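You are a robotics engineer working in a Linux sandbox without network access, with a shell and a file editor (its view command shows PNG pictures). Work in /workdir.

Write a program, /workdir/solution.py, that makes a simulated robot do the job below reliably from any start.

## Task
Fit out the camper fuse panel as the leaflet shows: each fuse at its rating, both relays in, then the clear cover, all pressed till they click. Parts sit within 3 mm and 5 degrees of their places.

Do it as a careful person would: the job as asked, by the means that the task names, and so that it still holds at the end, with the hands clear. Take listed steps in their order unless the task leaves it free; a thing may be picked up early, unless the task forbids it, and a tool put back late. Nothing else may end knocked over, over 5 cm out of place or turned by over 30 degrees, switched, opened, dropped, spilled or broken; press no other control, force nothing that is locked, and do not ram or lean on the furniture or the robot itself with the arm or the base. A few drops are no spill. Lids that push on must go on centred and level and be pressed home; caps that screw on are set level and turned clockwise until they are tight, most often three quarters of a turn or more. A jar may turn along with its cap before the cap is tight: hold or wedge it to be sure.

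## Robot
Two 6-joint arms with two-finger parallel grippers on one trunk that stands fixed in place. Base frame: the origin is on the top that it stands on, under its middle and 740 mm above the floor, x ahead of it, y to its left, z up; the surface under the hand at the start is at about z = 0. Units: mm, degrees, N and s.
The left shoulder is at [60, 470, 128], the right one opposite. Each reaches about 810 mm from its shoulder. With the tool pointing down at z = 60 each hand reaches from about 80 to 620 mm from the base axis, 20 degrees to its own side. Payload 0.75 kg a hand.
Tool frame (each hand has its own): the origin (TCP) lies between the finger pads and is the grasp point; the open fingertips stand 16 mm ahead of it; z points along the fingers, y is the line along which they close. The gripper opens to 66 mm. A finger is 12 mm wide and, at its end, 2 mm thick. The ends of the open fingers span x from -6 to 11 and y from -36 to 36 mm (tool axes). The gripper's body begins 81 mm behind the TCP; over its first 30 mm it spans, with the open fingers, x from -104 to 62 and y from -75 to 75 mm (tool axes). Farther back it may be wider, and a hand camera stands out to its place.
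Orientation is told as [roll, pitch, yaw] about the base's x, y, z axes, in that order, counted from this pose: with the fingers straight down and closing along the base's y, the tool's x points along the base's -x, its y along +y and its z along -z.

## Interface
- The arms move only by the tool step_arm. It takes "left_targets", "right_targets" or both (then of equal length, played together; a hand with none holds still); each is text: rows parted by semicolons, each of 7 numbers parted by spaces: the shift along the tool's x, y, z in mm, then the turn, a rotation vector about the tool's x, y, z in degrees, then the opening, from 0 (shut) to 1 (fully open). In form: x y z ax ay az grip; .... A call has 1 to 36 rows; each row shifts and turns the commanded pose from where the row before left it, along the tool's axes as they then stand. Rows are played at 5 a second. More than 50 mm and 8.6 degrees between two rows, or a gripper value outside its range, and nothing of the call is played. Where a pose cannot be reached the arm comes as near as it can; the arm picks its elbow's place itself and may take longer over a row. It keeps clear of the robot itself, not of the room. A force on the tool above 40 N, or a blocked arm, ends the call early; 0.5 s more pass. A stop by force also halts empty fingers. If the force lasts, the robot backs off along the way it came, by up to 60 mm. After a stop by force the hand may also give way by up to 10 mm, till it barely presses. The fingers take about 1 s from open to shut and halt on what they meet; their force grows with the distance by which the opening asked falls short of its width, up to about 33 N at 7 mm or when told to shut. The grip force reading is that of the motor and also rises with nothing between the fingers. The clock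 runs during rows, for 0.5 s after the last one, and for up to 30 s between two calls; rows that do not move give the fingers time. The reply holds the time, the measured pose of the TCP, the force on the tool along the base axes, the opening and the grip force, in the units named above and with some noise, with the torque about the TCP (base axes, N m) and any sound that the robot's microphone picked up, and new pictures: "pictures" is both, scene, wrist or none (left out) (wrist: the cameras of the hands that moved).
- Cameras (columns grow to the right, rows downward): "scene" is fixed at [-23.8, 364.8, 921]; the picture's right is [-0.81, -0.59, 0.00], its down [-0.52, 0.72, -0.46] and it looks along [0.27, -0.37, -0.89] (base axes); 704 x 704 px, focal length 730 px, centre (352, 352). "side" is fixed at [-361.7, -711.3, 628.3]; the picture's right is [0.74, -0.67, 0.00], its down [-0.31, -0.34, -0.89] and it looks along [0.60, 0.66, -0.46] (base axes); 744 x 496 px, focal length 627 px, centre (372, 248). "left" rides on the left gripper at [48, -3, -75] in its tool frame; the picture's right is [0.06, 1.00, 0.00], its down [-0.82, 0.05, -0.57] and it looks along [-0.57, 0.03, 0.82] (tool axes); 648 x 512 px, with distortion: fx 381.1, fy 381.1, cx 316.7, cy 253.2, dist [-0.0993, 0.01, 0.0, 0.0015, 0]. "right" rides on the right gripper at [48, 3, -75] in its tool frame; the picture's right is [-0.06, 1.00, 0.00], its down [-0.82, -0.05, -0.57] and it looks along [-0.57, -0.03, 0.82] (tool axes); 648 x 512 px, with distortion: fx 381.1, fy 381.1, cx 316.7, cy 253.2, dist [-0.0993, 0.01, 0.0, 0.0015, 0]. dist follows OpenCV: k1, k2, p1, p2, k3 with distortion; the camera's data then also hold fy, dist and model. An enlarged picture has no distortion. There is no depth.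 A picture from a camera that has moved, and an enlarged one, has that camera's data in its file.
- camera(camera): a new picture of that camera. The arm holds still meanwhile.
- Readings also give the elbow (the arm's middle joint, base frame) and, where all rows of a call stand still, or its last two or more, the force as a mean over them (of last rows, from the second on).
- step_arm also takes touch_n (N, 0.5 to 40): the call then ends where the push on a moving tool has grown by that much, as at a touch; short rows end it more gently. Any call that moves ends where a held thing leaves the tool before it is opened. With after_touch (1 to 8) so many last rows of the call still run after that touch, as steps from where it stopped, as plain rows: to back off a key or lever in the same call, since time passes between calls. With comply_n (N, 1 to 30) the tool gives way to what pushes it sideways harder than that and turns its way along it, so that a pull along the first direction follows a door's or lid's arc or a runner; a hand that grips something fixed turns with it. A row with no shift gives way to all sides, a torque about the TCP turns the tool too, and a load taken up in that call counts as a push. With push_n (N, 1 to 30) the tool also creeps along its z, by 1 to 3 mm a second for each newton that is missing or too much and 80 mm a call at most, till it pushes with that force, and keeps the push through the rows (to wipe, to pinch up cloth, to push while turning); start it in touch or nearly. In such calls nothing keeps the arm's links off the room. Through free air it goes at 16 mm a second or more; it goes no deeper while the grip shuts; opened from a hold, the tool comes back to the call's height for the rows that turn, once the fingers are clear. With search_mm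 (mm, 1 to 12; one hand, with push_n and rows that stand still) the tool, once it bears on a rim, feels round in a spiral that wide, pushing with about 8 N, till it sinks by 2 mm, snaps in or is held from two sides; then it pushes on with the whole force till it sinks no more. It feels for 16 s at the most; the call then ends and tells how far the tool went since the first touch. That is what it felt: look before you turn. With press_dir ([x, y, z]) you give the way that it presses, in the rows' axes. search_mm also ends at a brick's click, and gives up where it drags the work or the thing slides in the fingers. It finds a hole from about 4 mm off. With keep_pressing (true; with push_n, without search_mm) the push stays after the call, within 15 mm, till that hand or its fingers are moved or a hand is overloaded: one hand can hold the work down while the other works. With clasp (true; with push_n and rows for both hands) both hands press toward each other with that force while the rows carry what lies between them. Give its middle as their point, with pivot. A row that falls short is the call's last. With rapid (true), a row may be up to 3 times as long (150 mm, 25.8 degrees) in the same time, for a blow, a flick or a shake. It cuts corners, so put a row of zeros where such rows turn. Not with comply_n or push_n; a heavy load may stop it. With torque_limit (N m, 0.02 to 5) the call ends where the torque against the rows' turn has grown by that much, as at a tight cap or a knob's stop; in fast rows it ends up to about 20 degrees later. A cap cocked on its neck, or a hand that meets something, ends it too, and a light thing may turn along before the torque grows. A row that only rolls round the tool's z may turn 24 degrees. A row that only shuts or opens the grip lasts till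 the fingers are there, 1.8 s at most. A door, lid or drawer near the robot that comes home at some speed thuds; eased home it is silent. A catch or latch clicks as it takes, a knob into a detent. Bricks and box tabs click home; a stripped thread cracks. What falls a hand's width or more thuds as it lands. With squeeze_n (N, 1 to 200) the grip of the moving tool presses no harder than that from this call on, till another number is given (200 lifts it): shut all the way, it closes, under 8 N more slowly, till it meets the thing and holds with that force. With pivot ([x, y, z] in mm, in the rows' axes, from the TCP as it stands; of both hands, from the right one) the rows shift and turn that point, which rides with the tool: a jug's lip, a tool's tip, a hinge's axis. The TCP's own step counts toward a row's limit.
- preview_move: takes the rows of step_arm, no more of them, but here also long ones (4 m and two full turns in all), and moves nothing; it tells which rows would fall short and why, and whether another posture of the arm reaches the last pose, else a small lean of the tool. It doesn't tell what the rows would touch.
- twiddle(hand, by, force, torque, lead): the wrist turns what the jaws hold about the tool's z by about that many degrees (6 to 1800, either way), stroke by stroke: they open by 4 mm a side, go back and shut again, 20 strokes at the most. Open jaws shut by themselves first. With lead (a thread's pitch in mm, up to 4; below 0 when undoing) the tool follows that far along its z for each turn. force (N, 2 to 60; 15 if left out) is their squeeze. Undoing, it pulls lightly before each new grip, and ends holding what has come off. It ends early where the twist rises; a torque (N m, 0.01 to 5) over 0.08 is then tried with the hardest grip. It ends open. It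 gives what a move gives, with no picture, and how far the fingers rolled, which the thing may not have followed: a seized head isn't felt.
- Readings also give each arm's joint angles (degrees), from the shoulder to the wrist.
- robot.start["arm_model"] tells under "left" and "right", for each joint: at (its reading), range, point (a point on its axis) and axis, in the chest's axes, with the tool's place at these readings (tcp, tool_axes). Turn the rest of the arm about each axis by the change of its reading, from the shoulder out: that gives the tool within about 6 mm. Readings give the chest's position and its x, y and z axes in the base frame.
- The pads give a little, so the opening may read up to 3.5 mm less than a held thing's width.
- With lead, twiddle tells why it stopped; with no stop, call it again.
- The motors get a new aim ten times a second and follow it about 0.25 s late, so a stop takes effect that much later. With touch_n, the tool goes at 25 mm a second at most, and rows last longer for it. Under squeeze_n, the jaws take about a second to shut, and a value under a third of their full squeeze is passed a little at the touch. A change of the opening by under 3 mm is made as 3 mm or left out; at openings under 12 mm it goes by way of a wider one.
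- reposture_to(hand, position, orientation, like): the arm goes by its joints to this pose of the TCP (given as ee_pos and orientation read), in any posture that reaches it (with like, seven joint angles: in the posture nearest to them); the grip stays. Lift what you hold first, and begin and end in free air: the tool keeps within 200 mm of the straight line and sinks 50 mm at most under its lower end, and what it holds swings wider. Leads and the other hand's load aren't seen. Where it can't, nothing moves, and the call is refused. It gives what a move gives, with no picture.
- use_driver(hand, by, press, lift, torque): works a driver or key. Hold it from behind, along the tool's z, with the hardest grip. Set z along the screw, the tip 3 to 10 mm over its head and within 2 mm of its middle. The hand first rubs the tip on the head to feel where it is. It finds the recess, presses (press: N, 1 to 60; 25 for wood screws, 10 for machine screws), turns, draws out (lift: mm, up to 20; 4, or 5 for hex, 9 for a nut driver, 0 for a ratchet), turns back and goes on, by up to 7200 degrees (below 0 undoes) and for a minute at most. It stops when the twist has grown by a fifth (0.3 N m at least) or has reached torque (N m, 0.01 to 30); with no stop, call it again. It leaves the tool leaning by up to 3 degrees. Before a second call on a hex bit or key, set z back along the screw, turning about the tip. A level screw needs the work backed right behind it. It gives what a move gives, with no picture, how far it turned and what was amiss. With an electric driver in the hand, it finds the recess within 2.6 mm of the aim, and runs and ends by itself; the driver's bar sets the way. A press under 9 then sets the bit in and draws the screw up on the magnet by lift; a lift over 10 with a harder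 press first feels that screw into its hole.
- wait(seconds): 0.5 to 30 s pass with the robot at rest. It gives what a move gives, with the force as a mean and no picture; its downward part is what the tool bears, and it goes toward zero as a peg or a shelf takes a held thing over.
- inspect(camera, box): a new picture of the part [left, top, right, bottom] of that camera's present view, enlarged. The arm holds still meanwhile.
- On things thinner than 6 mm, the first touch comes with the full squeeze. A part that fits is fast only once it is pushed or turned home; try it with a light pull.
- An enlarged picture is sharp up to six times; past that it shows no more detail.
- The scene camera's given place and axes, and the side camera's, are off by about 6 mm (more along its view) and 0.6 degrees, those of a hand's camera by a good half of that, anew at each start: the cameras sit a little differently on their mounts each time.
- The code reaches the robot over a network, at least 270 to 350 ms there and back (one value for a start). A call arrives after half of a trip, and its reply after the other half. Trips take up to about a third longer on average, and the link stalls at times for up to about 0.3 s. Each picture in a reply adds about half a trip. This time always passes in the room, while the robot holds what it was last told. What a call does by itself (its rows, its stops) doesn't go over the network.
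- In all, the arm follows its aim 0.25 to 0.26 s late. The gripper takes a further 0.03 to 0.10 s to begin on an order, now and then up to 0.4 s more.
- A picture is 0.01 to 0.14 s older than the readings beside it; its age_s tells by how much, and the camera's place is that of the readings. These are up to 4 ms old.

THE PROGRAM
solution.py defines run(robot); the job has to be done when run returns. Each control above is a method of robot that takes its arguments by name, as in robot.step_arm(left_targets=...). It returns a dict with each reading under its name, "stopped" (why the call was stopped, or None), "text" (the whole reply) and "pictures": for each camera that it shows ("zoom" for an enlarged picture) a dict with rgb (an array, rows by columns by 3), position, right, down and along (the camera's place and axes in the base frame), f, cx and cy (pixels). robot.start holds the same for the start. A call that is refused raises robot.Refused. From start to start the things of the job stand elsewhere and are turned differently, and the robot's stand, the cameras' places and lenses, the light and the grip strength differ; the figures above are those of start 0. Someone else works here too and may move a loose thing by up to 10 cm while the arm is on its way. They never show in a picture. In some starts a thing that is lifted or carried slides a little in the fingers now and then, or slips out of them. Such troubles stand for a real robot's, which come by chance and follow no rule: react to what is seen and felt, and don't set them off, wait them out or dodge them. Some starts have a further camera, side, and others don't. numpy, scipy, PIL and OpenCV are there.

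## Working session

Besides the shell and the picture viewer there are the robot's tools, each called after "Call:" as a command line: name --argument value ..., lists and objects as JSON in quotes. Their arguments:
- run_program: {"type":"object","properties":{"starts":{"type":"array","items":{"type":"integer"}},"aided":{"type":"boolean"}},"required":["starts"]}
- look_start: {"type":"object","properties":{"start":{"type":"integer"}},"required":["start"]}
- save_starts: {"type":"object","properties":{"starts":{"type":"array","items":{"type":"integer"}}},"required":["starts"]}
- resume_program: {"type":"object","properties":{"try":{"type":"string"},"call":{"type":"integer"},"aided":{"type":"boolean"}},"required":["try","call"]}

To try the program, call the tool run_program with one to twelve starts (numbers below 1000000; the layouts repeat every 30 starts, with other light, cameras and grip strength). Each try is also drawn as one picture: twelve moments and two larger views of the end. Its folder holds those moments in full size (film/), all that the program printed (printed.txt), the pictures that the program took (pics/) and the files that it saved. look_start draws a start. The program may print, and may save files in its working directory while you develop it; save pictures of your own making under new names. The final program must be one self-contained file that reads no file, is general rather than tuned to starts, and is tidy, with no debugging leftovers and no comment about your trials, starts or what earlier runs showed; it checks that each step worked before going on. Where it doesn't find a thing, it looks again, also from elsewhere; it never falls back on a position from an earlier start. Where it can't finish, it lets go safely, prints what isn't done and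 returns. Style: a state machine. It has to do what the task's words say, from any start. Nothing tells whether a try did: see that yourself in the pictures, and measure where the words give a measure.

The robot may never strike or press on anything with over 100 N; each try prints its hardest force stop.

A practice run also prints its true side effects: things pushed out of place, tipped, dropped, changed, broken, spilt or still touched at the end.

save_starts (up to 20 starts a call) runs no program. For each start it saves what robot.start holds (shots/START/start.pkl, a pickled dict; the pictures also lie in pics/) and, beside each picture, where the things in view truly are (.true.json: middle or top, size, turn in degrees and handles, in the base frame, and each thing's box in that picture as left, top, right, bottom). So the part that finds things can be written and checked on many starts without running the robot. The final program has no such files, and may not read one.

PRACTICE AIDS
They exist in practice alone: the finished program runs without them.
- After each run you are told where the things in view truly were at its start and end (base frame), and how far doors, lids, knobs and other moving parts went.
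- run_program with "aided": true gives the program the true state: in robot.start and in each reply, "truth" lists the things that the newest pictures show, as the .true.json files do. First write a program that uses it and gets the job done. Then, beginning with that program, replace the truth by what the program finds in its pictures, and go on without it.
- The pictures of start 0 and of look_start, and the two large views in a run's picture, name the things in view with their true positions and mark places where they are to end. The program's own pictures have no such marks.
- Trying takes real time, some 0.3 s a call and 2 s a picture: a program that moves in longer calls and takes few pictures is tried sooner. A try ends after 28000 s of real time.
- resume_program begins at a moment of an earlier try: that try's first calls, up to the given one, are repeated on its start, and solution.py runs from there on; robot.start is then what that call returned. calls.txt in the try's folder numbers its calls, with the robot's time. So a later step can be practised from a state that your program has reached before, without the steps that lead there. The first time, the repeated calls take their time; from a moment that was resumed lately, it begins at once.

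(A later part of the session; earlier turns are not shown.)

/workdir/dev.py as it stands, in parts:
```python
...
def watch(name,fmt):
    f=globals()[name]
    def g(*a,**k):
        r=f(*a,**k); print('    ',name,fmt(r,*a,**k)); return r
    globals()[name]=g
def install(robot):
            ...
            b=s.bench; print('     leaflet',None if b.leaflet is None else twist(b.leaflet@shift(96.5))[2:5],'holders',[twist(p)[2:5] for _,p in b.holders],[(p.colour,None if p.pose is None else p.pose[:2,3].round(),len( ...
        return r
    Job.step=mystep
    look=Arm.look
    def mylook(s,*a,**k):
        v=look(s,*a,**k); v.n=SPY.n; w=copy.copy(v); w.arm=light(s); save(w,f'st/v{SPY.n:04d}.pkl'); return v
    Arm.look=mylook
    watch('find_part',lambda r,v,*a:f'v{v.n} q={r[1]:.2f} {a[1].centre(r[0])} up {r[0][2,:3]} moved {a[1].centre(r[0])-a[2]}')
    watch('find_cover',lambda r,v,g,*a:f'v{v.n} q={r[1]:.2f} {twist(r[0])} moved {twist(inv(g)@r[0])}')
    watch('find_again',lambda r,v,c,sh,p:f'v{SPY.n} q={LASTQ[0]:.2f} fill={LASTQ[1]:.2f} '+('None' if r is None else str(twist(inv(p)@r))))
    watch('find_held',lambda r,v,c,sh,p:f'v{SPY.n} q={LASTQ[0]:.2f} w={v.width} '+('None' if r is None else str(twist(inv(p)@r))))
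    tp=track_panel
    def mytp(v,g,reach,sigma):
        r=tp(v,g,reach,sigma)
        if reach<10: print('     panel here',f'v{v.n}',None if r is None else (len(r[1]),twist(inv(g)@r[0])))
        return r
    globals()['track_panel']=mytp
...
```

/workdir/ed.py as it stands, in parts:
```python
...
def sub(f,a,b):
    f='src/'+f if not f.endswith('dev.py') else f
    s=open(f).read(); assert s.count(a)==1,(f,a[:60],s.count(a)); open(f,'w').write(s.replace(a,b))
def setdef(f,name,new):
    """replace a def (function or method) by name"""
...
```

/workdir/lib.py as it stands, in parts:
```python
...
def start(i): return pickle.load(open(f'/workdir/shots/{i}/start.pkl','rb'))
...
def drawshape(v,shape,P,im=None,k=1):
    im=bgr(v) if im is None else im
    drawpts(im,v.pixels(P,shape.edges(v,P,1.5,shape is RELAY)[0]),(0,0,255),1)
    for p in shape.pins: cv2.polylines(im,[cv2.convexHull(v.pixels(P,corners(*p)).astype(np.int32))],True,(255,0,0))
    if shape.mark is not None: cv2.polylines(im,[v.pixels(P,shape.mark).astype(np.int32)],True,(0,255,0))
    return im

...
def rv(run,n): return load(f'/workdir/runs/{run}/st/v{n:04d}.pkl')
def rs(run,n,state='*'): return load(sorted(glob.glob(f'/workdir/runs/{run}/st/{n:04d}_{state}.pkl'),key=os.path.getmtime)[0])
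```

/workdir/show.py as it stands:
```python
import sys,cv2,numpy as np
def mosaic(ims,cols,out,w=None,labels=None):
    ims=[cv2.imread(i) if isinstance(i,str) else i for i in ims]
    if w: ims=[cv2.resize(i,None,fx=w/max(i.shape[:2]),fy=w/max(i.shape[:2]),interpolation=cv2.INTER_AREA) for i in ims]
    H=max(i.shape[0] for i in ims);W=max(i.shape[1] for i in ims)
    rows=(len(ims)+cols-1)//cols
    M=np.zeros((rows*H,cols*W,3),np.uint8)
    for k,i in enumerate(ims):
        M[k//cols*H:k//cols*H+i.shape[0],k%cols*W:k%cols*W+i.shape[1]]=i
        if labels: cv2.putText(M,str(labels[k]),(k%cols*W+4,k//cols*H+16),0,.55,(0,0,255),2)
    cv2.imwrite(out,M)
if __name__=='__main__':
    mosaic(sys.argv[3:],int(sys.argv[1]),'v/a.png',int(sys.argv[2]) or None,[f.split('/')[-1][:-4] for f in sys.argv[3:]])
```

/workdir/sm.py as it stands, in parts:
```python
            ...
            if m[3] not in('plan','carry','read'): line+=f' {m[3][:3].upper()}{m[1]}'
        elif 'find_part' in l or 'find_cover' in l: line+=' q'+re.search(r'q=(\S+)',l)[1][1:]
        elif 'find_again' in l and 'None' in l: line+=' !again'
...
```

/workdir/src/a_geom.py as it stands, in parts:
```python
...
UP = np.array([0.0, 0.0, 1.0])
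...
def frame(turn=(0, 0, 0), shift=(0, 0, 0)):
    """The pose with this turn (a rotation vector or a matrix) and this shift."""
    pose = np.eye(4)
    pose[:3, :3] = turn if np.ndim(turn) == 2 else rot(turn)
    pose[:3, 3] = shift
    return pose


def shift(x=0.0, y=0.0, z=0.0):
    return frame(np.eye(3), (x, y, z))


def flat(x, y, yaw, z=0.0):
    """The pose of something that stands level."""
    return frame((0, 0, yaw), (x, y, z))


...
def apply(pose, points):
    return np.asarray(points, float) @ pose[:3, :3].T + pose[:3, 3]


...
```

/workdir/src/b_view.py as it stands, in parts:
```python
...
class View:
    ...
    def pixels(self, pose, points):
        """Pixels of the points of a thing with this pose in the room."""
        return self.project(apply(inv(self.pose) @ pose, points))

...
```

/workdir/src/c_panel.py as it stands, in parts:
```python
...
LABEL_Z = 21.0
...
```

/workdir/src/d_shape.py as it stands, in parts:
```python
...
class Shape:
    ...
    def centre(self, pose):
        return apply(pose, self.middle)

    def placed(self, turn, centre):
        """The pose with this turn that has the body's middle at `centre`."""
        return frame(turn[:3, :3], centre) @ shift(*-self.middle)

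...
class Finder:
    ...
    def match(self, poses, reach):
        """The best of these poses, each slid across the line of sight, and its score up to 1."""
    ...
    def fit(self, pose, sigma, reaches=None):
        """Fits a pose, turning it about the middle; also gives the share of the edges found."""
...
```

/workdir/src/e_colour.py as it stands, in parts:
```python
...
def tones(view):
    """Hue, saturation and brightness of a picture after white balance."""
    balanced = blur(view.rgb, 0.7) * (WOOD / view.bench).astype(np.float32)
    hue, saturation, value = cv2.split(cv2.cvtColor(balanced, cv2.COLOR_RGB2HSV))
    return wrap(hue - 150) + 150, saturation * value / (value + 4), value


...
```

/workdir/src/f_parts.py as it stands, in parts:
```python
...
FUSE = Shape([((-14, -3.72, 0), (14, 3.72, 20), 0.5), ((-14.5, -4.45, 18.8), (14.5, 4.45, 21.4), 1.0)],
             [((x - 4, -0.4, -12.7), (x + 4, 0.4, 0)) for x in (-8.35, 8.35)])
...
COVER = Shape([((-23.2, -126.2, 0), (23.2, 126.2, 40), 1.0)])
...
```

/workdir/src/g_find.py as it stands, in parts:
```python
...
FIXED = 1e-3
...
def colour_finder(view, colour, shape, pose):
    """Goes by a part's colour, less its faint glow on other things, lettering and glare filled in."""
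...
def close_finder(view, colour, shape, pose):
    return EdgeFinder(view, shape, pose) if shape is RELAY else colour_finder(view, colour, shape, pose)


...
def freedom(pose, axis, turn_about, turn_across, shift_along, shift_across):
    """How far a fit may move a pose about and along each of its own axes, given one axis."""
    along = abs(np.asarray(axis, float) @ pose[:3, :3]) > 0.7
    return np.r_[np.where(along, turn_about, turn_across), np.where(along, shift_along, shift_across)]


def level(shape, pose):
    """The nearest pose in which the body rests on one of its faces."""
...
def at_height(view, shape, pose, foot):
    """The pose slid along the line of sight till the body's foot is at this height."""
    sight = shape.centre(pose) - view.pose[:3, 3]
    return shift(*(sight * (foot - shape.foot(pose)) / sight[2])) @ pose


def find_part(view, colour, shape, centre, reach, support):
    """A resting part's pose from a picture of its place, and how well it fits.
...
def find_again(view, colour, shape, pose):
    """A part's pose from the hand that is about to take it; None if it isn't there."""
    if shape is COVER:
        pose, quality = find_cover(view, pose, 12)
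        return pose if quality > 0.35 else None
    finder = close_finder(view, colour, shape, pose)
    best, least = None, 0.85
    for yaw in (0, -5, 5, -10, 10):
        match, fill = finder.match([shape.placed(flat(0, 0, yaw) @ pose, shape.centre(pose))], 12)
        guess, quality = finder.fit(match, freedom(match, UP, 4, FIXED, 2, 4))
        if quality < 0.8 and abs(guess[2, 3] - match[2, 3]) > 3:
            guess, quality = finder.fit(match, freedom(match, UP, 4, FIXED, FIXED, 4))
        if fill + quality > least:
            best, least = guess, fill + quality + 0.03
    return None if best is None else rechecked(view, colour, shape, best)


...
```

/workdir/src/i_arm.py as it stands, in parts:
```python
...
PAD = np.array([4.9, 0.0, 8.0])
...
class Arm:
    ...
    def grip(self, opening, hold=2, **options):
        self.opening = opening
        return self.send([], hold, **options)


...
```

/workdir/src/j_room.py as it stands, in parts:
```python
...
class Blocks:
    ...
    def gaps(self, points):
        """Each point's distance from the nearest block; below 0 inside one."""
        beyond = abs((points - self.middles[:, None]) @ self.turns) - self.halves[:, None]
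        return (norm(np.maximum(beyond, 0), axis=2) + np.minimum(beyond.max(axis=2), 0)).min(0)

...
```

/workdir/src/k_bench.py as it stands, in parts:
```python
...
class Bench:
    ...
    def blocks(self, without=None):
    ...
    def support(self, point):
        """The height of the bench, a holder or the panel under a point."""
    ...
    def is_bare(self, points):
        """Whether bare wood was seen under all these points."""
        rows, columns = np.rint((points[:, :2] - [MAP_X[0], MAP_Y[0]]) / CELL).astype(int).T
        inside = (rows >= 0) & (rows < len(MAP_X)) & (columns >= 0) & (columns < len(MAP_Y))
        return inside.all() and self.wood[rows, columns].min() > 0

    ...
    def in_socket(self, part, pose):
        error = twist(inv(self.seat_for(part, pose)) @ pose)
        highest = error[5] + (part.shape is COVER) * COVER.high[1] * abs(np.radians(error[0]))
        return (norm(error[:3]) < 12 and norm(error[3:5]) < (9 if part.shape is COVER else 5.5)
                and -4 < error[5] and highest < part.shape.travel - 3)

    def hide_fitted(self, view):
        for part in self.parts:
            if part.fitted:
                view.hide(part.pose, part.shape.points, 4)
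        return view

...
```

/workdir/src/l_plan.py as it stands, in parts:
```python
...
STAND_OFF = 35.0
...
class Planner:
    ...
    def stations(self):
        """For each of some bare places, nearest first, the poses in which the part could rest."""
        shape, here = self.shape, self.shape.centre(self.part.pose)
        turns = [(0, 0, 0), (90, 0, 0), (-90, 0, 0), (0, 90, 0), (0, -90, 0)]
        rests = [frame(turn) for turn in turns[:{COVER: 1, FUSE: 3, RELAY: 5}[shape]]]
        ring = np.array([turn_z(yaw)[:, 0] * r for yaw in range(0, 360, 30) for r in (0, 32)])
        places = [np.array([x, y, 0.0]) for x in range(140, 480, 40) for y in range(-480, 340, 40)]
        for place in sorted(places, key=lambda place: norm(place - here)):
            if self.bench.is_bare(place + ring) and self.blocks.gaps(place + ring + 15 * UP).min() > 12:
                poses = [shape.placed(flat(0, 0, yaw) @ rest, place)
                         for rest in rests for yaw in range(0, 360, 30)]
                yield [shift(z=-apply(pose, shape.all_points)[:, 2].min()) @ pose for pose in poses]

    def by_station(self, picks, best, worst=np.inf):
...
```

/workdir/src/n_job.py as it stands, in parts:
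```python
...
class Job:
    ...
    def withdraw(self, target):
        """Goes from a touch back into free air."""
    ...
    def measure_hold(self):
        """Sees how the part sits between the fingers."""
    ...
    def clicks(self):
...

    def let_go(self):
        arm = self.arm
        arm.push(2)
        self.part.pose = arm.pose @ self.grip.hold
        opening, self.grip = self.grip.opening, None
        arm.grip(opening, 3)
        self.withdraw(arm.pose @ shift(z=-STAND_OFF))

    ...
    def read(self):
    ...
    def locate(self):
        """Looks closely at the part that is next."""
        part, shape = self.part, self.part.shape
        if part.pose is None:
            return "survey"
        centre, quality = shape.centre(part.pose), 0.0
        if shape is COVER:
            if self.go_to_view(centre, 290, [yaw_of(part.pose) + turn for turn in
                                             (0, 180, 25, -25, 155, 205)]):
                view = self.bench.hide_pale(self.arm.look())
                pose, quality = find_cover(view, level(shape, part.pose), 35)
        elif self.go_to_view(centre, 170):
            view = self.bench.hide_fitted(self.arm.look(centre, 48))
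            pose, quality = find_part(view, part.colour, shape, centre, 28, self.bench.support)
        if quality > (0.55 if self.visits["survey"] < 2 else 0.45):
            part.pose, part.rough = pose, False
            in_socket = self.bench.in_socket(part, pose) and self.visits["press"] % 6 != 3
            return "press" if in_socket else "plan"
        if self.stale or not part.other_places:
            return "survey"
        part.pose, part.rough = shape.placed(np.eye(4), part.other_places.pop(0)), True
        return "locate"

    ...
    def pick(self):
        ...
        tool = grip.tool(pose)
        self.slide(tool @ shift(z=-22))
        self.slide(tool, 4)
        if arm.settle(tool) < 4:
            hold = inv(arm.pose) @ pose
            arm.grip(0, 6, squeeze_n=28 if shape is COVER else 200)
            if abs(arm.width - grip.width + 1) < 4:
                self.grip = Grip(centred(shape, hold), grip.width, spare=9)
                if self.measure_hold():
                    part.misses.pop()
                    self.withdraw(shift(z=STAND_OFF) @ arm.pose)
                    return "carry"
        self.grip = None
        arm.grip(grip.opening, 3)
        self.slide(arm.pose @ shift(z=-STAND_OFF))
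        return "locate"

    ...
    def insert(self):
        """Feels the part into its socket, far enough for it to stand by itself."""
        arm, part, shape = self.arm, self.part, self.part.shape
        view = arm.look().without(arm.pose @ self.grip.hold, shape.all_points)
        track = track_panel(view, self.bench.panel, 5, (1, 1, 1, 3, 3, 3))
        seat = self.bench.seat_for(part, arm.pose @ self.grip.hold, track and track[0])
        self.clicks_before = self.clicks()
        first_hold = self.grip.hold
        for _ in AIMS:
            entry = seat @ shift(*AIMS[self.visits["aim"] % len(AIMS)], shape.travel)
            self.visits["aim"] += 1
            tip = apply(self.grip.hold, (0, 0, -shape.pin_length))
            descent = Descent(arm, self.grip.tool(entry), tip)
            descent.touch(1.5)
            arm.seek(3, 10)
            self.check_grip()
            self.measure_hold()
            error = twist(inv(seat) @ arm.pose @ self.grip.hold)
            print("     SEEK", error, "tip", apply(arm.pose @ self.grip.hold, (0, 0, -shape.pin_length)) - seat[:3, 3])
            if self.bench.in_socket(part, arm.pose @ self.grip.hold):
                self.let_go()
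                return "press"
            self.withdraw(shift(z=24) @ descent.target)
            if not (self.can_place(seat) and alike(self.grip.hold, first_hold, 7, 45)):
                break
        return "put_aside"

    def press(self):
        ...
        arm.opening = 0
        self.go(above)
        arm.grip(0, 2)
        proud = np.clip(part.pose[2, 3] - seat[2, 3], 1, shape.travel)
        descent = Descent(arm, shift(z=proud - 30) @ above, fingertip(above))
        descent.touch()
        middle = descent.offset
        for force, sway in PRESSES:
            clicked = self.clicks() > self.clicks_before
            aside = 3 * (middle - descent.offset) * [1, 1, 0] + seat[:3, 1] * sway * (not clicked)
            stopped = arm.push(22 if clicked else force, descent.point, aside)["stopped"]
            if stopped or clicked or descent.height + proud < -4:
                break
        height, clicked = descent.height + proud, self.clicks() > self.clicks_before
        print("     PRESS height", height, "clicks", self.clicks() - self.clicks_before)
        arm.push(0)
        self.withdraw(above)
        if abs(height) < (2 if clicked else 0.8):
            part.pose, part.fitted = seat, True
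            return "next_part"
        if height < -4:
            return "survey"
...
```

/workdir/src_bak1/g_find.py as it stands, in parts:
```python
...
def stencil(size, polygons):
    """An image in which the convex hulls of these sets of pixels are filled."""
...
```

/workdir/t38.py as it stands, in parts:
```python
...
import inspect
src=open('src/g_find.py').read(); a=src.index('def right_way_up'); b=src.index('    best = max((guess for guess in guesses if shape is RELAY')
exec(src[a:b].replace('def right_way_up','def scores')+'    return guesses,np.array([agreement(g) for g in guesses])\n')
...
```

```bash
cd /workdir && cp -r src src_bak4 && cat > p2.py <<'E'
from ed import *
setdef('g_find.py','find_cover','''def fit_cover(view, guess, reach):
    """The cover's pose at the height and slope of the guess, and how well it fits."""
    finder, foot = colour_finder(view, "clear", COVER, guess), COVER.foot(guess)
    pose = finder.match([COVER.placed(flat(0, 0, yaw) @ guess, COVER.centre(guess))
                         for yaw in range(-20, 21, 2)], reach)[0]
    for stage in (1, 2):
        pose = at_height(view, COVER, pose, foot)
        if stage == 2:
            slides = sorted(range(-100, 101, 5), key=abs)
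            pose = finder.match([pose @ shift(y=y) for y in slides], 2)[0]
        pose, quality = finder.fit(pose, freedom(pose, UP, 5, FIXED, 1, 8), (7, 4, 2.5, 1.5, 1))
    inside = (stencil(view.size, [view.pixels(pose, COVER.points)]) > 0) & (view.hidden == 0)
    fill = 2 * finder.image[inside].sum() / (inside.sum() + 1) - 1
    return at_height(view, COVER, pose, foot), (quality + fill) / 2


def find_cover(view, guess, support):
    """The cover's pose on the bench, on the panel, or propped on something; and its fit."""
    guess = level(COVER, guess)
    best, quality = fit_cover(view, at_height(view, COVER, guess, 0.0), 35)
    if max(support(point) for point in apply(best, COVER.hull)) > 0:
        guess, quality = best, quality + 0.03
        for foot, slope in ((LABEL_Z + 2, 0), (0, 5), (0, -5), (0, 9), (0, -9)):
            other = at_height(view, COVER, guess @ frame((slope, 0, 0)), foot)
            other, better = fit_cover(view, other, 20)
            if better > quality:
                best, quality = other, better
    return best, quality
''')
sub('g_find.py','pose, quality = find_cover(view, pose, 12)','pose, quality = fit_cover(view, pose, 12)')
sub('n_job.py','find_cover(view, level(shape, part.pose), 35)','find_cover(view, part.pose, self.bench.support)')
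sub('n_job.py','''            self.measure_hold()
            error = twist''','''            if shape is not COVER:  # down on the panel, its edges are seen too poorly
                self.measure_hold()
            error = twist''')
sub('n_job.py','''            if self.bench.in_socket(part, arm.pose @ self.grip.hold):
                self.let_go()
                return "press"
            self.withdraw(shift(z=24) @ descent.target)
''','''            if self.has_clicked() or self.bench.in_socket(part, arm.pose @ self.grip.hold):
                self.let_go()
                return "press"
            self.withdraw(shift(z=24) @ descent.target)
            if shape is COVER:
                self.measure_hold()
''')
sub('n_job.py','''    def let_go(self):''','''    def has_clicked(self):
        return self.clicks() > self.clicks_before

    def let_go(self):''')
sub('n_job.py','''clicked = self.clicks() > self.clicks_before
            aside''','''clicked = self.has_clicked()
            aside''')
sub('n_job.py','descent.height + proud, self.clicks() > self.clicks_before','descent.height + proud, self.has_clicked()')
sub('n_job.py','''        opening, self.grip = self.grip.opening, None
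        arm.grip(opening, 3)
        self.withdraw(arm.pose @ shift(z=-STAND_OFF))''','''        deeper = max(0.0, PAD[2] - self.part.shape.centre(self.grip.hold)[2])
        opening, self.grip = self.grip.opening, None
        arm.grip(opening, 3)
        self.withdraw(arm.pose @ shift(z=-STAND_OFF - deeper))''')
sub('l_plan.py','''            if self.bench.is_bare(place + ring) and self.blocks.gaps(place + ring + 15 * UP).min() > 12:
                poses = [shape.placed(flat(0, 0, yaw) @ rest, place)
                         for rest in rests for yaw in range(0, 360, 30)]
                yield [shift(z=-apply(pose, shape.all_points)[:, 2].min()) @ pose for pose in poses]
''','''            if self.is_free(place + ring):
                poses = [shape.placed(flat(0, 0, yaw) @ rest, place)
                         for rest in rests for yaw in range(0, 360, 30)]
                yield [shift(z=-apply(pose, shape.all_points)[:, 2].min()) @ pose for pose in poses
                       if shape is not COVER or self.is_free(apply(pose, shape.hull) * [1, 1, 0])]

    def is_free(self, places):
        return self.bench.is_bare(places) and self.blocks.gaps(places + 15 * UP).min() > 12
''')
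sub('dev.py',"watch('find_cover',","watch('fit_cover',")
E
python p2.py && sed -i "s/'find_cover' in l/'fit_cover' in l/" sm.py && cat e_drop.py
```

```text
def run(robot):
    spy=Spy(robot); install(spy); job=Job(spy)
    rng=np.random.default_rng(int(abs(robot.start['left_ee_pos'][0]*10+robot.start['right_ee_pos'][1]*1000)))
    todo={p.name:rng.uniform(0.05,0.95) for p in job.bench.parts if rng.random()<0.6}
    follow=Arm.follow; carry=Job.carry; flag=[None]
    def mycarry(s):
        flag[0]=todo.pop(s.part.name,None)
        try: return carry(s)
        finally: flag[0]=None
    def myfollow(s,path,hold=1,learn=True):
        if flag[0] is not None and len(path)>3:
            k=max(1,int(len(path)*flag[0])); flag[0]=None
            follow(s,path[:k],0); print('#### DROP',s.pose[:3,3].round())
            s.grip(min(66,s.width+8),3); s.opening=0; path=path[k:]
            return follow(s,path,hold+3,learn)
        return follow(s,path,hold,learn)
    Job.carry=mycarry; Arm.follow=myfollow
    def finish(s,old=Job.finish):
        if s.part is None: return old(s)
        print('#### GAVE UP',s.part.name)
        if s.grip: old(s)
        s.part.fitted=True; s.part.pose=s.bench.panel@s.part.seat
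        return 'next_part'
    Job.finish=finish
    job.run()
```

```bash
cd /workdir && sed -i "s/'fit_cover' in l/'fit_cover' in l or 'find_cover' in l/" sm.py && python sm.py 040_start13 040_start17 040_start18 040_start19 040_start20 | grep -a "DROP\|==" | grep -av "^cover" | sed 's/ short//g; s/ t\/o//g' | cut -c1-520
```

```text
== 040_start13
30 A fuse t=0: STA0 SUR3 CAL22 LOC39 q.88 l0>0/0.0 PIC41 #### DROP [347.  57.  79.] <<EXC Dropped ['mycarry:2262', 'carry:2008', 'go:1796', 'check_grip:1813'] [393.46  48.93  8>> REC55 SUR56 LOC75 q.63 FIN77 #### GAVE UP 30 A fuse
50 A fuse t=181: LOC77 q.84 r-10>-10/0.5 PIC79 #### DROP [388.  18.  87.] <<EXC Dropped ['mycarry:2262', 'carry:2008', 'go:1796', 'check_grip:1813'] [393.02  16.77  8>> REC93 SUR94 LOC113 q.62 r35>35/5.7S PIC115 SET130 LOC140 q.69 r-35>55/2.7 PIC142 PUT151 slip(30d,7mm) SET153 STOP <<EXC Halted ['set_down:2029', 'mytouch:2222', 'touch:1732'] [197.45  70.75  60.89] 27.9>> REC154 PUT156 slip(25d,5mm) SET159 LOC174 STOP <<EXC Halted ['locate:1952', 'go_to_view:1832', 'go:1795', 'travel:1676'] [150.31 -30.37  18>> REC1
20 A fuse t=652: LOC304 q.94 l-10>-10/0.2 PIC306 #### DROP [307. 187. 107.] <<EXC Dropped ['mycarry:2262', 'carry:2008', 'go:1796', 'check_grip:1813'] [390.5   -3.15  8>> REC322 SUR323 LOC343 q.88 l0>0/4.0S PIC346 SET357 LOC368 q.76 l45>-45/2.5 PIC370 INS383 slip(6d,1mm) seek(-0.8,-0.1,z6.9) PRE396 snap h-0.4/F26
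60 A fuse t=893: LOC415 q.83 l20>20/0.6 PIC417 #### DROP [395. -42. 108.] <<EXC Dropped ['mycarry:2262', 'carry:2008', 'go:1796', 'check_grip:1813'] [393.71 -44.28  8>> REC432 SUR433 LOC453 q.50 LOC456 q.37 LOC462 q.00 SUR465 LOC487 q.40 LOC489 q.00 LOC496 q.00 SUR498 LOC523 q.41 LOC525 q.00 SUR532 LOC557 q.40 LOC559 q.00 LOC561 q.00 LOC568 q.00 SUR572 LOC597 q.40 FIN599 #### GAVE UP 60 A fuse
== 040_start17
20 A fuse t=298: LOC136 q.91 l0>0/0.0 PIC138 #### DROP [264. 209. 127.] <<EXC Dropped ['mycarry:2262', 'carry:2008', 'go:1796', 'check_grip:1813'] [397.46  50.16  8>> REC149 SUR150 LOC169 q.68 SUR172 LOC191 q.70 l0>0/0.0 PIC194 INS207 seek(4.6,-5.1,z-1.3) seek(2.7,-4.7,z-0.7) PRE231 STOP h2.1/F34 PRE257 STOP h2.1/F33 PRE280 STOP h2.3/F30 LOC298 q.56 l0>0/0.0 PIC300 LOC310 q.63 l0>0/0.0 PIC313 STOP LOC321 q.57 l10>10/0.9 PIC323 !again LOC326 q.58 l0>0/0.8 PIC329 STOP LOC339 q.53 l0>0/4.8 PIC341 l0>0/4.8 PIC344 !agai
60 A fuse t=881: LOC401 q.00 SUR403 LOC424 q.49 LOC427 q.00 LOC431 q.00 SUR433 LOC453 q.44 LOC455 q.00 SUR458 LOC477 q.42 LOC479 q.00 SUR484 LOC503 q.75 l-41>55/7.7 PIC505 !again LOC508 q.50 l10>10/0.1 PIC510 #### DROP [396.  12. 113.] <<EXC Dropped ['mycarry:2262', 'carry:2008', 'go:1796', 'check_grip:1813'] [398.06   8.16  8>> REC525 SUR526 LOC545 q.91 r-35>55/2.7 PIC549 INS567 seek(1.4,1.1,z6.7) PRE593 h1.6/F34 PRE614 snap h-0.5/F27
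40 A fuse t=1381: LOC629 q.90 l20>20/0.9 PIC631 #### DROP [308.  71. 104.] <<EXC Dropped ['mycarry:2262', 'carry:2008', 'go:1796', 'check_grip:1813'] [397.37 -19.22  8>> REC647 SUR648 LOC667 q.75 l0>0/12.1S PIC669 SET685 LOC695 q.79 r-35>55/3.1 PIC697 LOC708 q.69 r55>-35/3.3 PIC710 LOC720 q.75 r-35>55/3.5 PIC724 INS741 seek(1.6,1.7,z4.0) PRE763 snap h-0.6/F25
first relay t=1740: LOC777 q.85 r0>0/4.2S PIC779 #### DROP [239.  23.  68.] <<EXC Dropped ['mycarry:2262', 'carry:2008', 'go:1796', 'check_grip:1813'] [179.06 -75.37  5>> REC790 SUR791 LOC810 q.77 l0>0/4.6S PIC812 SET825 LOC836 q.79 r55>-35/3.1 PIC838 slip(8d,4mm) slip(4d,3mm) INS854 seek(0.8,0.7,z5.5) PRE868 snap h0.4/F25
second relay t=1960: LOC882 q.88 r0>0/4.0S PIC884 #### DROP [ 377. -233.   50.] <<EXC Dropped ['mycarry:2262', 'carry:2008', 'go:1796', 'check_grip:1813'] [ 381.12 -235.48 >> REC898 SUR899 LOC918 q.82 r0>0/4.0S PIC921 SET934 LOC945 q.78 r45>-45/2.5 PIC947 INS958 seek(1.1,0.1,z7.2) PRE972 snap h0.1/F25
== 040_start18
20 A fuse t=275: LOC126 q.93 l28>28/1.0 PIC128 #### DROP [392. -49. 146.] <<EXC Dropped ['mycarry:2262', 'carry:2008', 'go:1796', 'check_grip:1813'] [398.03 -54.14  8>> REC144 SUR145 LOC164 q.89 l0>0/4.6S PIC166 slip(6d,1mm) SET180 LOC191 q.53 SUR193 LOC213 q.81 l45>-45/2.9 PIC215 !again LOC219 q.60 l45>-45/3.3 PIC221 !again LOC223 q.00 SUR225 LOC245 q.76 l35>-55/3.1 PIC247 !held LOC258 q.43 SUR260 LOC280 q.77 l35>-55/3.9 PIC282 LOC293 q.68 l0>0/4.0S PIC295 SET308 LOC319 q.67 l45>-45/2.5 PIC321 !again LOC323 q.48 r
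60 A fuse t=820: LOC357 q.72 l35>35/1.5 PIC360 #### DROP [393. -88. 150.] <<EXC Dropped ['mycarry:2262', 'carry:2008', 'go:1796', 'check_grip:1813'] [396.98 -87.99  8>> REC374 SUR375 LOC394 q.72 SUR396 LOC416 q.71 FIN418 #### GAVE UP 60 A fuse
40 A fuse t=967: LOC418 q.91 r20>20/1.1 PIC420 LOC430 q.79 l-45>45/20.8S PIC432 slip(5d,1mm) #### DROP [365. 117.  65.] <<EXC Dropped ['mycarry:2262', 'carry:2008', 'go:1796', 'check_grip:1813'] [383.21 119.64  6>> REC447 SUR448 LOC468 q.75 l0>0/4.4S PIC470 slip(4d,6mm) SET485 LOC498 q.70 r45>-45/3.3 PIC500 INS518 seek(-0.3,-0.8,z6.4) PRE532 snap h0.1/F25
first relay t=1261: LOC547 q.71 r0>0/4.2S PIC549 #### DROP [195. -80.  58.] <<EXC Dropped ['mycarry:2262', 'carry:2008', 'go:1796', 'check_grip:1813'] [ 179.53 -157.03 >> REC563 SUR564 LOC583 q.74 r0>0/4.6S PIC585 SET598 LOC610 q.83 r55>-35/2.7 PIC612 INS626 seek(-0.6,-1.0,z5.3) PRE640 snap h-0.3/F25
second relay t=1489: LOC656 q.77 r0>0/4.2S PIC658 #### DROP [276. -78.  58.] <<EXC Dropped ['mycarry:2262', 'carry:2008', 'go:1796', 'check_grip:1813'] [ 178.44 -156.24 >> REC673 SUR674 LOC693 q.80 r-35>55/3.1 PIC695 INS708 seek(-0.5,0.6,z4.5) PRE724 snap h-0.0/F25
== 040_start19
20 A fuse t=233: LOC121 q.91 l10>10/0.1 PIC123 #### DROP [249. 175.  83.] <<EXC Dropped ['mycarry:2262', 'carry:2008', 'go:1796', 'check_grip:1813'] [347.64 -13.57  8>> REC137 SUR138 LOC157 q.91 l-10>-10/0.5 PIC159 INS174 slip(5d,1mm) seek(0.4,-0.6,z5.5) PRE190 snap h0.5/F25
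40 A fuse t=490: LOC247 q.93 l20>20/0.7 PIC249 #### DROP [324. -52. 108.] <<EXC Dropped ['mycarry:2262', 'carry:2008', 'go:1796', 'check_grip:1813'] [346.54 -74.42  8>> REC264 SUR265 LOC284 q.88 SUR286 LOC305 q.76 FIN307 #### GAVE UP 40 A fuse
first relay t=619: LOC307 q.73 r45>-45/4.4S PIC309 #### DROP [ 140. -161.   93.] <<EXC Dropped ['mycarry:2262', 'carry:2008', 'go:1796', 'check_grip:1813'] [ 146.   -164.96 >> REC326 SUR327 LOC346 q.79 r45>-45/3.2 PIC348 INS364 seek(0.9,-0.5,z4.2) PRE379 snap h-0.1/F23
second relay t=830: LOC392 q.74 r0>0/4.0S PIC394 #### DROP [ 310. -253.   53.] <<EXC Dropped ['mycarry:2262', 'carry:2008', 'go:1796', 'check_grip:1813'] [ 298.84 -284.21 >> REC406 SUR407 LOC426 q.90 r0>0/4.0S PIC429 SET442 LOC453 q.81 r45>-45/2.5 PIC455 INS466 seek(0.8,-0.3,z7.5) PRE480 snap h0.2/F25
== 040_start20
30 A fuse t=0: STA0 SUR3 CAL22 LOC40 q.72 l0>0/0.0 PIC42 #### DROP [192.  21.  68.] <<EXC Dropped ['mycarry:2262', 'carry:2008', 'go:1796', 'check_grip:1813'] [396.64 109.6   8>> REC54 SUR55 LOC74 q.75 FIN76 #### GAVE UP 30 A fuse
50 A fuse t=194: LOC76 q.87 l0>0/4.9 PIC78 #### DROP [208. -15.  98.] <<EXC Dropped ['mycarry:2262', 'carry:2008', 'go:1796', 'check_grip:1813'] [395.11  76.33  8>> REC93 SUR94 LOC113 q.74 r55>55/8.3S PIC115 !again LOC118 q.70 r0>0/8.9S PIC121 slip(9d,2mm) slip(7d,1mm) SET137 LOC150 q.72 r-35>55/2.7 PIC152 !again LOC155 q.74 r-35>55/3.5 PIC157 !again LOC159 q.75 r0>0/4.2S PIC161 SET175 LOC186 q.71 r-35>55/2.7 PIC188 INS203 seek(-0.3,1.6,z5.5) PRE217 snap h0.2/F25
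20 A fuse t=568: LOC236 q.86 l0>0/0.0 PIC238 #### DROP [154. 118. 108.] <<EXC Dropped ['mycarry:2262', 'carry:2008', 'go:1796', 'check_grip:1813'] [397.64  51.4   8>> REC253 SUR254 LOC273 q.59 l20>20/5.3S PIC275 SET290 LOC302 q.74 l35>-55/2.7 PIC304 INS317 seek(-0.2,-0.5,z4.6) PRE333 snap h-0.5/F25
60 A fuse t=819: LOC349 q.74 l10>10/0.1 PIC351 #### DROP [230.  68.  98.] <<EXC Dropped ['mycarry:2262', 'carry:2008', 'go:1796', 'check_grip:1813'] [396.14   9.51  8>> REC362 SUR363 LOC382 q.54 LOC384 q.00 SUR387 LOC407 q.82 l45>-45/2.5 PIC409 !again LOC411 q.83 l-35>55/2.7 PIC413 PUT423 SET425 LOC439 q.69 l45>-45/2.5 PIC441 INS456 slip(5d,2mm) seek(0.5,2.1,z6.8) PRE469 snap h-0.9/F25
40 A fuse t=1113: LOC484 q.93 l-10>-10/0.5 PIC486 #### DROP [310.  -8.  84.] <<EXC Dropped ['mycarry:2262', 'carry:2008', 'go:1796', 'check_grip:1813'] [395.16 -11.67  8>> REC500 SUR501 LOC520 q.88 SUR522 LOC541 q.87 FIN543 #### GAVE UP 40 A fuse
first relay t=1246: LOC543 q.75 r0>0/4.6S PIC545 #### DROP [ 253. -223.   56.] <<EXC Dropped ['mycarry:2262', 'carry:2008', 'go:1796', 'check_grip:1813'] [ 224.99 -240.59 >> REC560 SUR561 LOC580 q.00 LOC582 q.86 r0>0/7.3S PIC585 SET595 LOC606 q.82 r45>-45/4.3S PIC608 SET622 LOC632 q.77 r0>0/0.0 PIC634 INS648 seek(-0.3,-0.2,z6.0) PRE655 snap h0.4/F26
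```

```bash
cd /workdir && cat > t51.py <<'E'
from lib import *
C=[(13,75),(13,113),(13,453),(13,487),(17,169),(17,191),(17,424),(17,503),(18,191),(18,213),(18,245),(18,394),(19,284),(20,74),(20,113),(20,382),(20,407),(20,520)]
ims=[];lab=[]
import re
for s,n in C:
    r=f'040_start{s}'; L=open(f'runs/{r}/log.txt').read(); i=re.search(rf'\[{n}\] t=\d+ locate',L).start()
    vn=int(re.search(r'find_part v(\d+)',L[i:])[1]); job,_=rs(r,n,'locate'); v=job.bench.hide_fitted(rv(r,vn)); part=job.part
    p,q=find_part(v,part.colour,FUSE,FUSE.centre(part.pose),28,job.bench.support)
    im=drawshape(v,FUSE,p); ims.append(im); lab.append(f'{s}/{n} q{q:.2f} z{FUSE.foot(p):.0f} up{p[2,2]:.1f}')
mosaic(ims,6,'v/a.png',330,lab)
E
python t51.py
```

```text
(no output)
```

View /workdir/v/a.png

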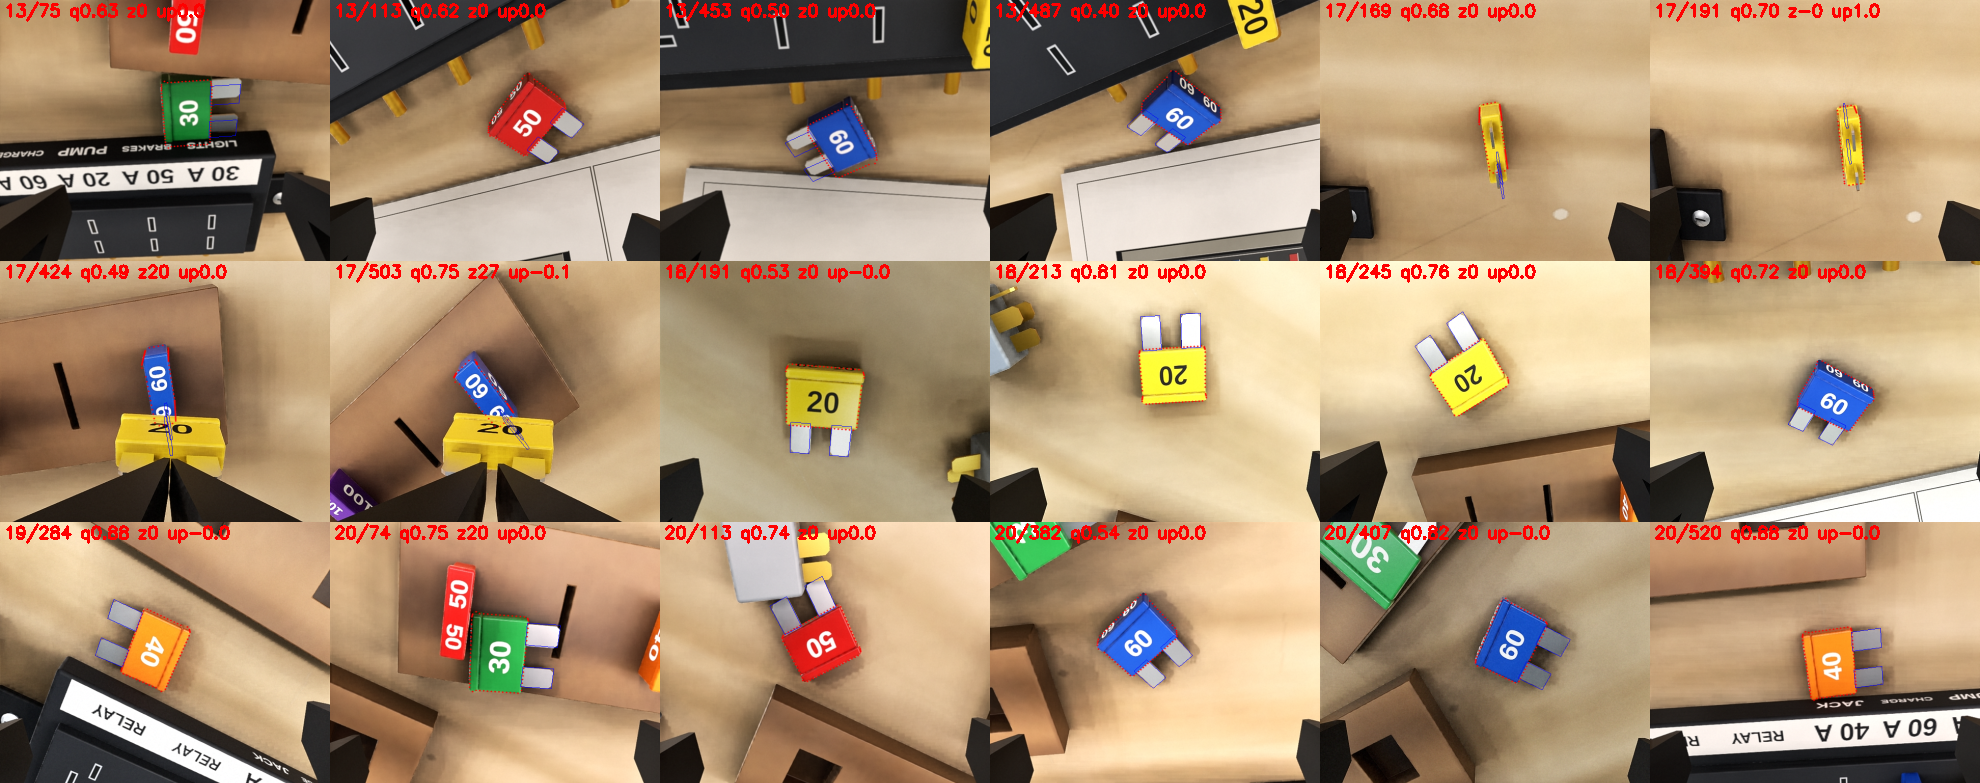

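```bash
cd /workdir && cat > t52.py <<'E'
from lib import *
import re
ims=[];lab=[]
for s,n in [(18,215),(18,221),(18,247),(18,282),(18,321),(20,115),(20,152),(20,157),(20,409),(13,142),(17,697),(17,710)]:
    r=f'040_start{s}'; L=open(f'runs/{r}/log.txt').read(); i=re.search(rf'\[{n}\] t=\d+ pick',L).start()
    m=re.search(r'find_again v(\d+) (.*)',L[i:]); vn=int(m[1]); job,_=rs(r,n,'pick'); v=rv(r,vn); part=job.part
    im=drawshape(v,FUSE,part.pose); f=close_finder(v,part.colour,FUSE,part.pose)
    like=cv2.cvtColor((f.image*255).astype(np.uint8),cv2.COLOR_GRAY2BGR); like[v.hidden>0,2]=160
    ims+=[im,like]; lab+=[f'{s}/{n} {m[2][:22]}','']
    print(s,n,' | '.join(l.strip()[:80] for l in L[i:].split('\n[')[0].split('\n')[1:]))
mosaic(ims,6,'v/a.png',320,lab)
E
python t52.py
```

```text
18 215 find_again v219 q=0.57 fill=0.01 None
18 221 find_again v223 q=0.00 fill=-0.96 None
18 247 find_again v251 q=0.87 fill=0.54 [0.   0.23 0.   0.21 1.08 0.5 ] | settle [0.86 0.05 0.59] [-0.37  0.26 -0.6 ] F [ 7.1 -8.9 -1.6] | grip 28.1 24.2 | find_held v256 q=0.27 w=28.1 None
18 282 find_again v286 q=0.88 fill=0.38 [ 0.   -0.03  0.   -0.07  1.21  0.15] | settle [ 0.83 -0.62  1.12] [-4.09 -1.77  2.83] F [-5.2  9.9  0.8]
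18 321 find_again v323 q=0.42 fill=-0.04 None
20 115 find_again v118 q=0.00 fill=-0.95 None
20 152 find_again v155 q=0.60 fill=-0.47 None
20 157 find_again v159 q=0.60 fill=-0.47 None
20 409 find_again v411 q=0.00 fill=-0.03 None
13 142 find_again v145 q=0.61 fill=0.67 [ 0.    0.16 -0.   -0.46 -1.59  2.22] | settle [-0.18 -0.07 -0.27] [-0.18 -0.07 -0.27] F [ 7.9 15.2 -3.2] | grip 27.9 24.0 | find_held v149 q=0.69 w=27.9 [-3.79 -0.08 -0.46 -0.03  0.54 -0.58]
17 697 find_again v701 q=0.64 fill=0.74 [-0.    0.01 -0.   -0.89 -0.81 -0.17] | settle [2.06 0.9  1.03] [ 4.79 -2.79  1.46] F [ 1.4 -0.2  0. ]
17 710 find_again v713 q=1.00 fill=0.74 [ 0.   -0.1  -0.    0.36  0.59 -0.83] | settle [1.84 0.4  0.9 ] [ 3.6  -2.76 -0.09] F [ 0.3  7.4 -4.6]
```

View /workdir/v/a.png

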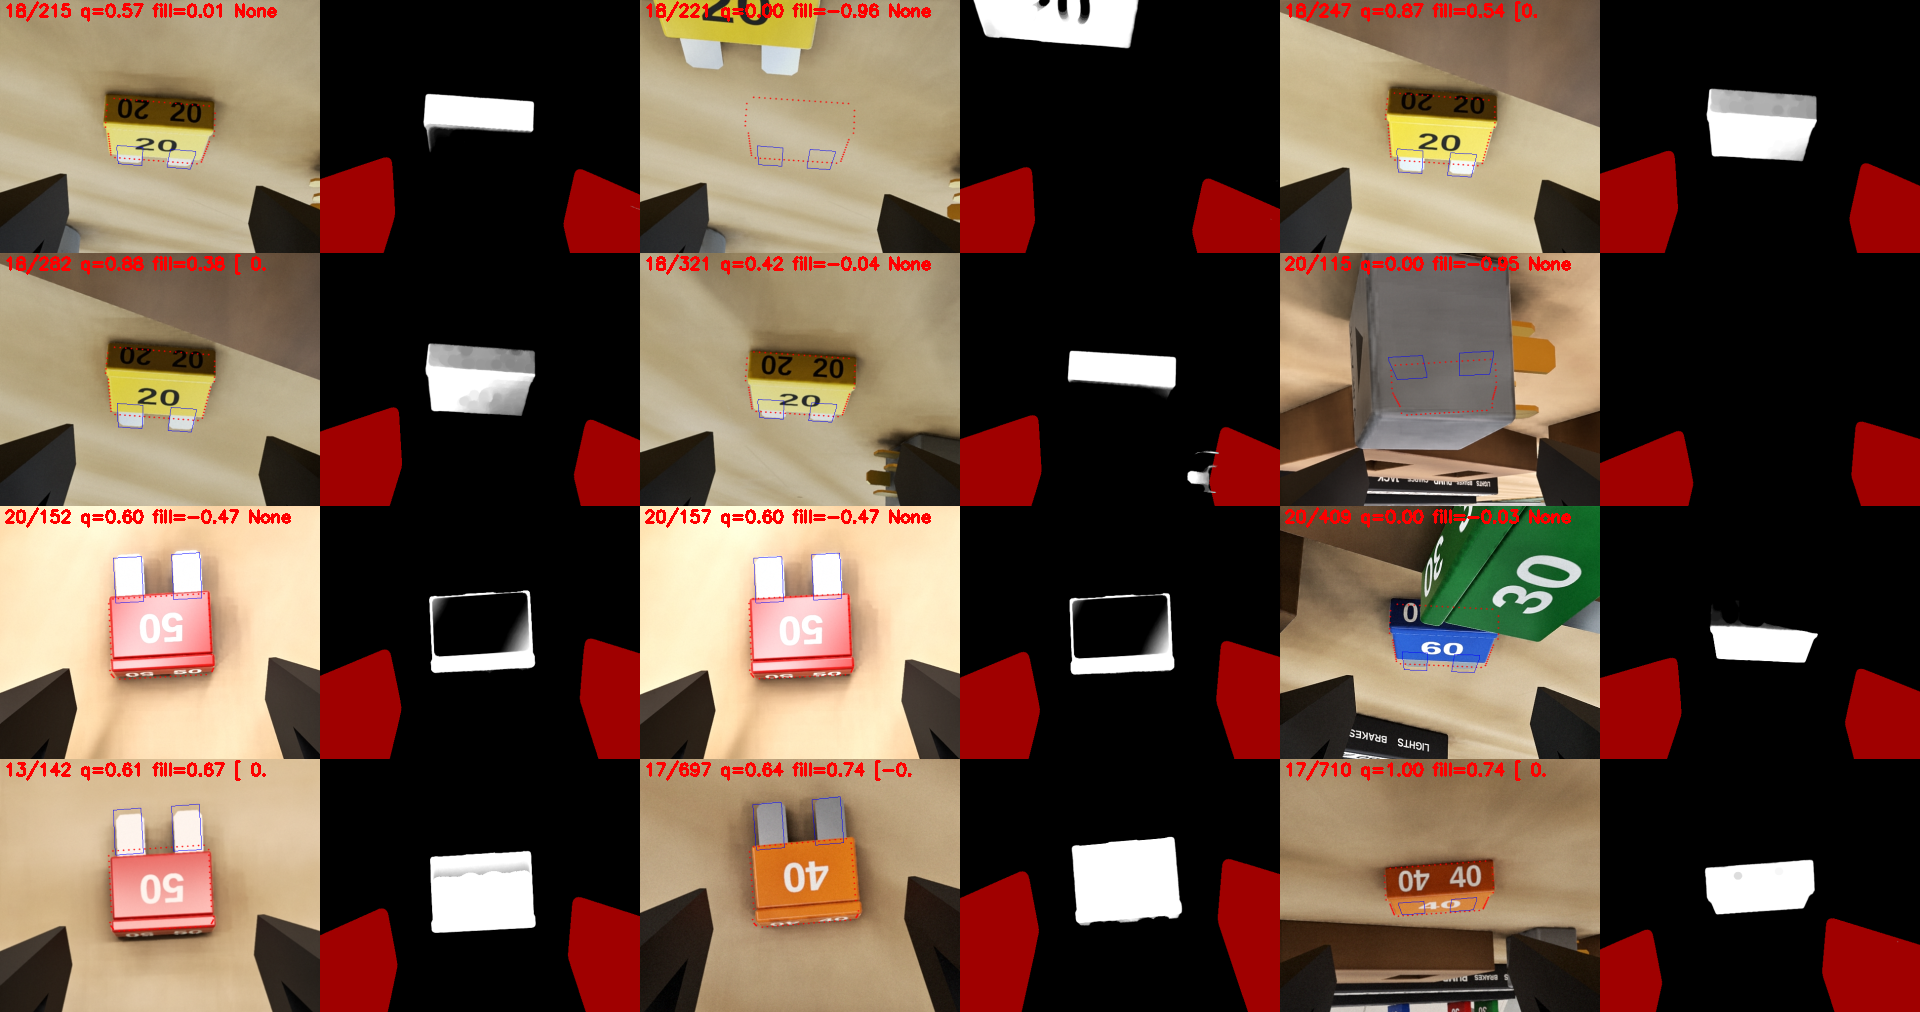

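```bash
cd /workdir && cat reg.py; echo ----; cat t41.py; ls runs | sed 's/_.*//' | uniq -c | tr '\n' ' '; nproc; df -h . | tail -1
```

```text
"""dataset of finder calls: (kind, run, view number, colour, shape name, prior pose/hold, extra)"""
from lib import *
import re
def dataset(runs):
    out=[]
    for r in runs:
        f=f'runs/{r}/log.txt' if os.path.exists(f'runs/{r}/log.txt') else f'runs/{r}/printed.txt'
        lines=open(f).read().split('\n'); states=[(i,int(m[1]),m[2]) for i,l in enumerate(lines) for m in [re.match(r'\[(\d+)\] t=\d+ (\w+)',l)] if m]
        for k,(i,n,s) in enumerate(states[:-1]):
            body=lines[i+1:states[k+1][0]]
            calls=[(m[1],int(m[2]),l) for l in body for m in [re.match(r'\s+(find_part|find_again|find_held) v(\d+)',l)] if m]
            if not calls: continue
            try: j,_=rs(r,n,s); j2,_=rs(r,*states[k+1][1:])
            except Exception as e: continue
            p=j.part; sh=[a for a,b in SHAPES.items() if b is p.shape][0]
            for kind,vn,l in calls:
                if kind=='find_part': out.append((kind,r,vn,p.colour,sh,p.pose,(n,j2.part.pose)))
                elif kind=='find_again': out.append((kind,r,vn,p.colour,sh,p.pose,None))
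                elif j2.grip is not None and l is calls[-1][2]: out.append((kind,r,vn,p.colour,sh,j2.grip.hold,None))
                elif j.grip is not None: out.append((kind,r,vn,p.colour,sh,j.grip.hold,None))
    return out
if __name__=='__main__':
    D=dataset([os.path.basename(x) for a in sys.argv[1:] for x in sorted(glob.glob(f'runs/{a}_*'))])
    pickle.dump(D,open('reg.pkl','wb')); print(collections.Counter((d[0],d[4]) for d in D))
----
from reg import *
old={}
for f in sorted(glob.glob('/workdir/src_bak2/[a-g]_*.py')): exec(compile(open(f).read(),f,'exec'),old)
D=pickle.load(open('reg.pkl','rb')); kinds=sys.argv[1].split(','); shs=sys.argv[2].split(',')
n=0
for kind,r,vn,colour,sh,P,ex in D:
    if kind not in kinds or sh not in shs or (r=='033_start8' and vn>380) or (r=='033_start10' and vn>434): continue
    v=rv(r,vn); n+=1
    if kind=='find_part':
        j,_=rs(r,ex[0],'locate'); j.bench.hide_fitted(v); c=SHAPES[sh].centre(P)
        a,qa=find_part(v,colour,SHAPES[sh],c,28,j.bench.support); b,qb=old[kind](v,colour,old[sh],c,28,j.bench.support)
        d=twist(inv(b)@a)
        if sh=='FUSE' and abs(d[2])>90: d=twist(inv(b)@a@flat(0,0,180))
        if abs(qa-qb)>.05 or abs(d).max()>1: print(kind,r,vn,colour,round(qb,2),round(qa,2),d)
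        continue
    a=globals()[kind](v,colour,SHAPES[sh],P); q=LASTQ[:2]; b=old[kind](rv(r,vn),colour,old[sh],P)
    f=lambda x:None if x is None else twist(inv(P)@x)
    if a is None or b is None or abs(twist(inv(a)@b)).max()>.8: print(kind,r,vn,colour,'old',f(b),'new',f(a),np.round(q,2))
print(n)
      1 003       1 004       1 005       3 006       1 007       1 008       1 009       1 010       1 011       1 012       1 013       1 014       5 015       1 016       2 017       1 018       1 019       1 020       1 021       1 022       1 023       2 024       1 025       1 026       1 027       1 028       1 029       1 030       1 031       4 032       8 033       1 034       1 035       8 036       1 037       1 038       1 039       6 040       8 041 2
/dev/vda        252G   13G   69G  16% /
```

```bash
cd /workdir && cat > t53.py <<'E'
from lib import *
for r,n,pts in [('040_start18',219,[(.45,.55),(.62,.55),(.5,.42),(.2,.3),(.8,.3),(.5,.75)]),('040_start18',323,[(.42,.57),(.62,.57),(.5,.45),(.2,.3),(.8,.3),(.5,.75)]),('040_start20',155,[(.38,.45),(.6,.42),(.6,.58),(.2,.3),(.8,.3),(.4,.3)])]:
    v=rv(r,n); h,s,val=tones(v); H,W=h.shape
    print(r,n,v.bench,[ (round(float(h[int(y*H),int(x*W)])),round(float(s[int(y*H),int(x*W)]),2),round(float(val[int(y*H),int(x*W)]))) for x,y in pts])
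E
python t53.py
```

```text
040_start18 219 [1.   0.91 0.7 ] [(47, 0.41, 98), (47, 0.42, 227), (37, 0.92, 87), (34, 0.34, 183), (33, 0.33, 183), (31, 0.24, 201)]
040_start18 323 [1.   0.91 0.7 ] [(46, 0.39, 220), (47, 0.46, 218), (37, 0.91, 100), (34, 0.3, 181), (34, 0.32, 177), (33, 0.31, 183)]
040_start20 155 [1.   0.84 0.63] [(-3, 0.29, 255), (-3, 0.26, 254), (1, 0.79, 223), (48, 0.18, 255), (39, 0.22, 255), (200, 0.03, 262)]
```

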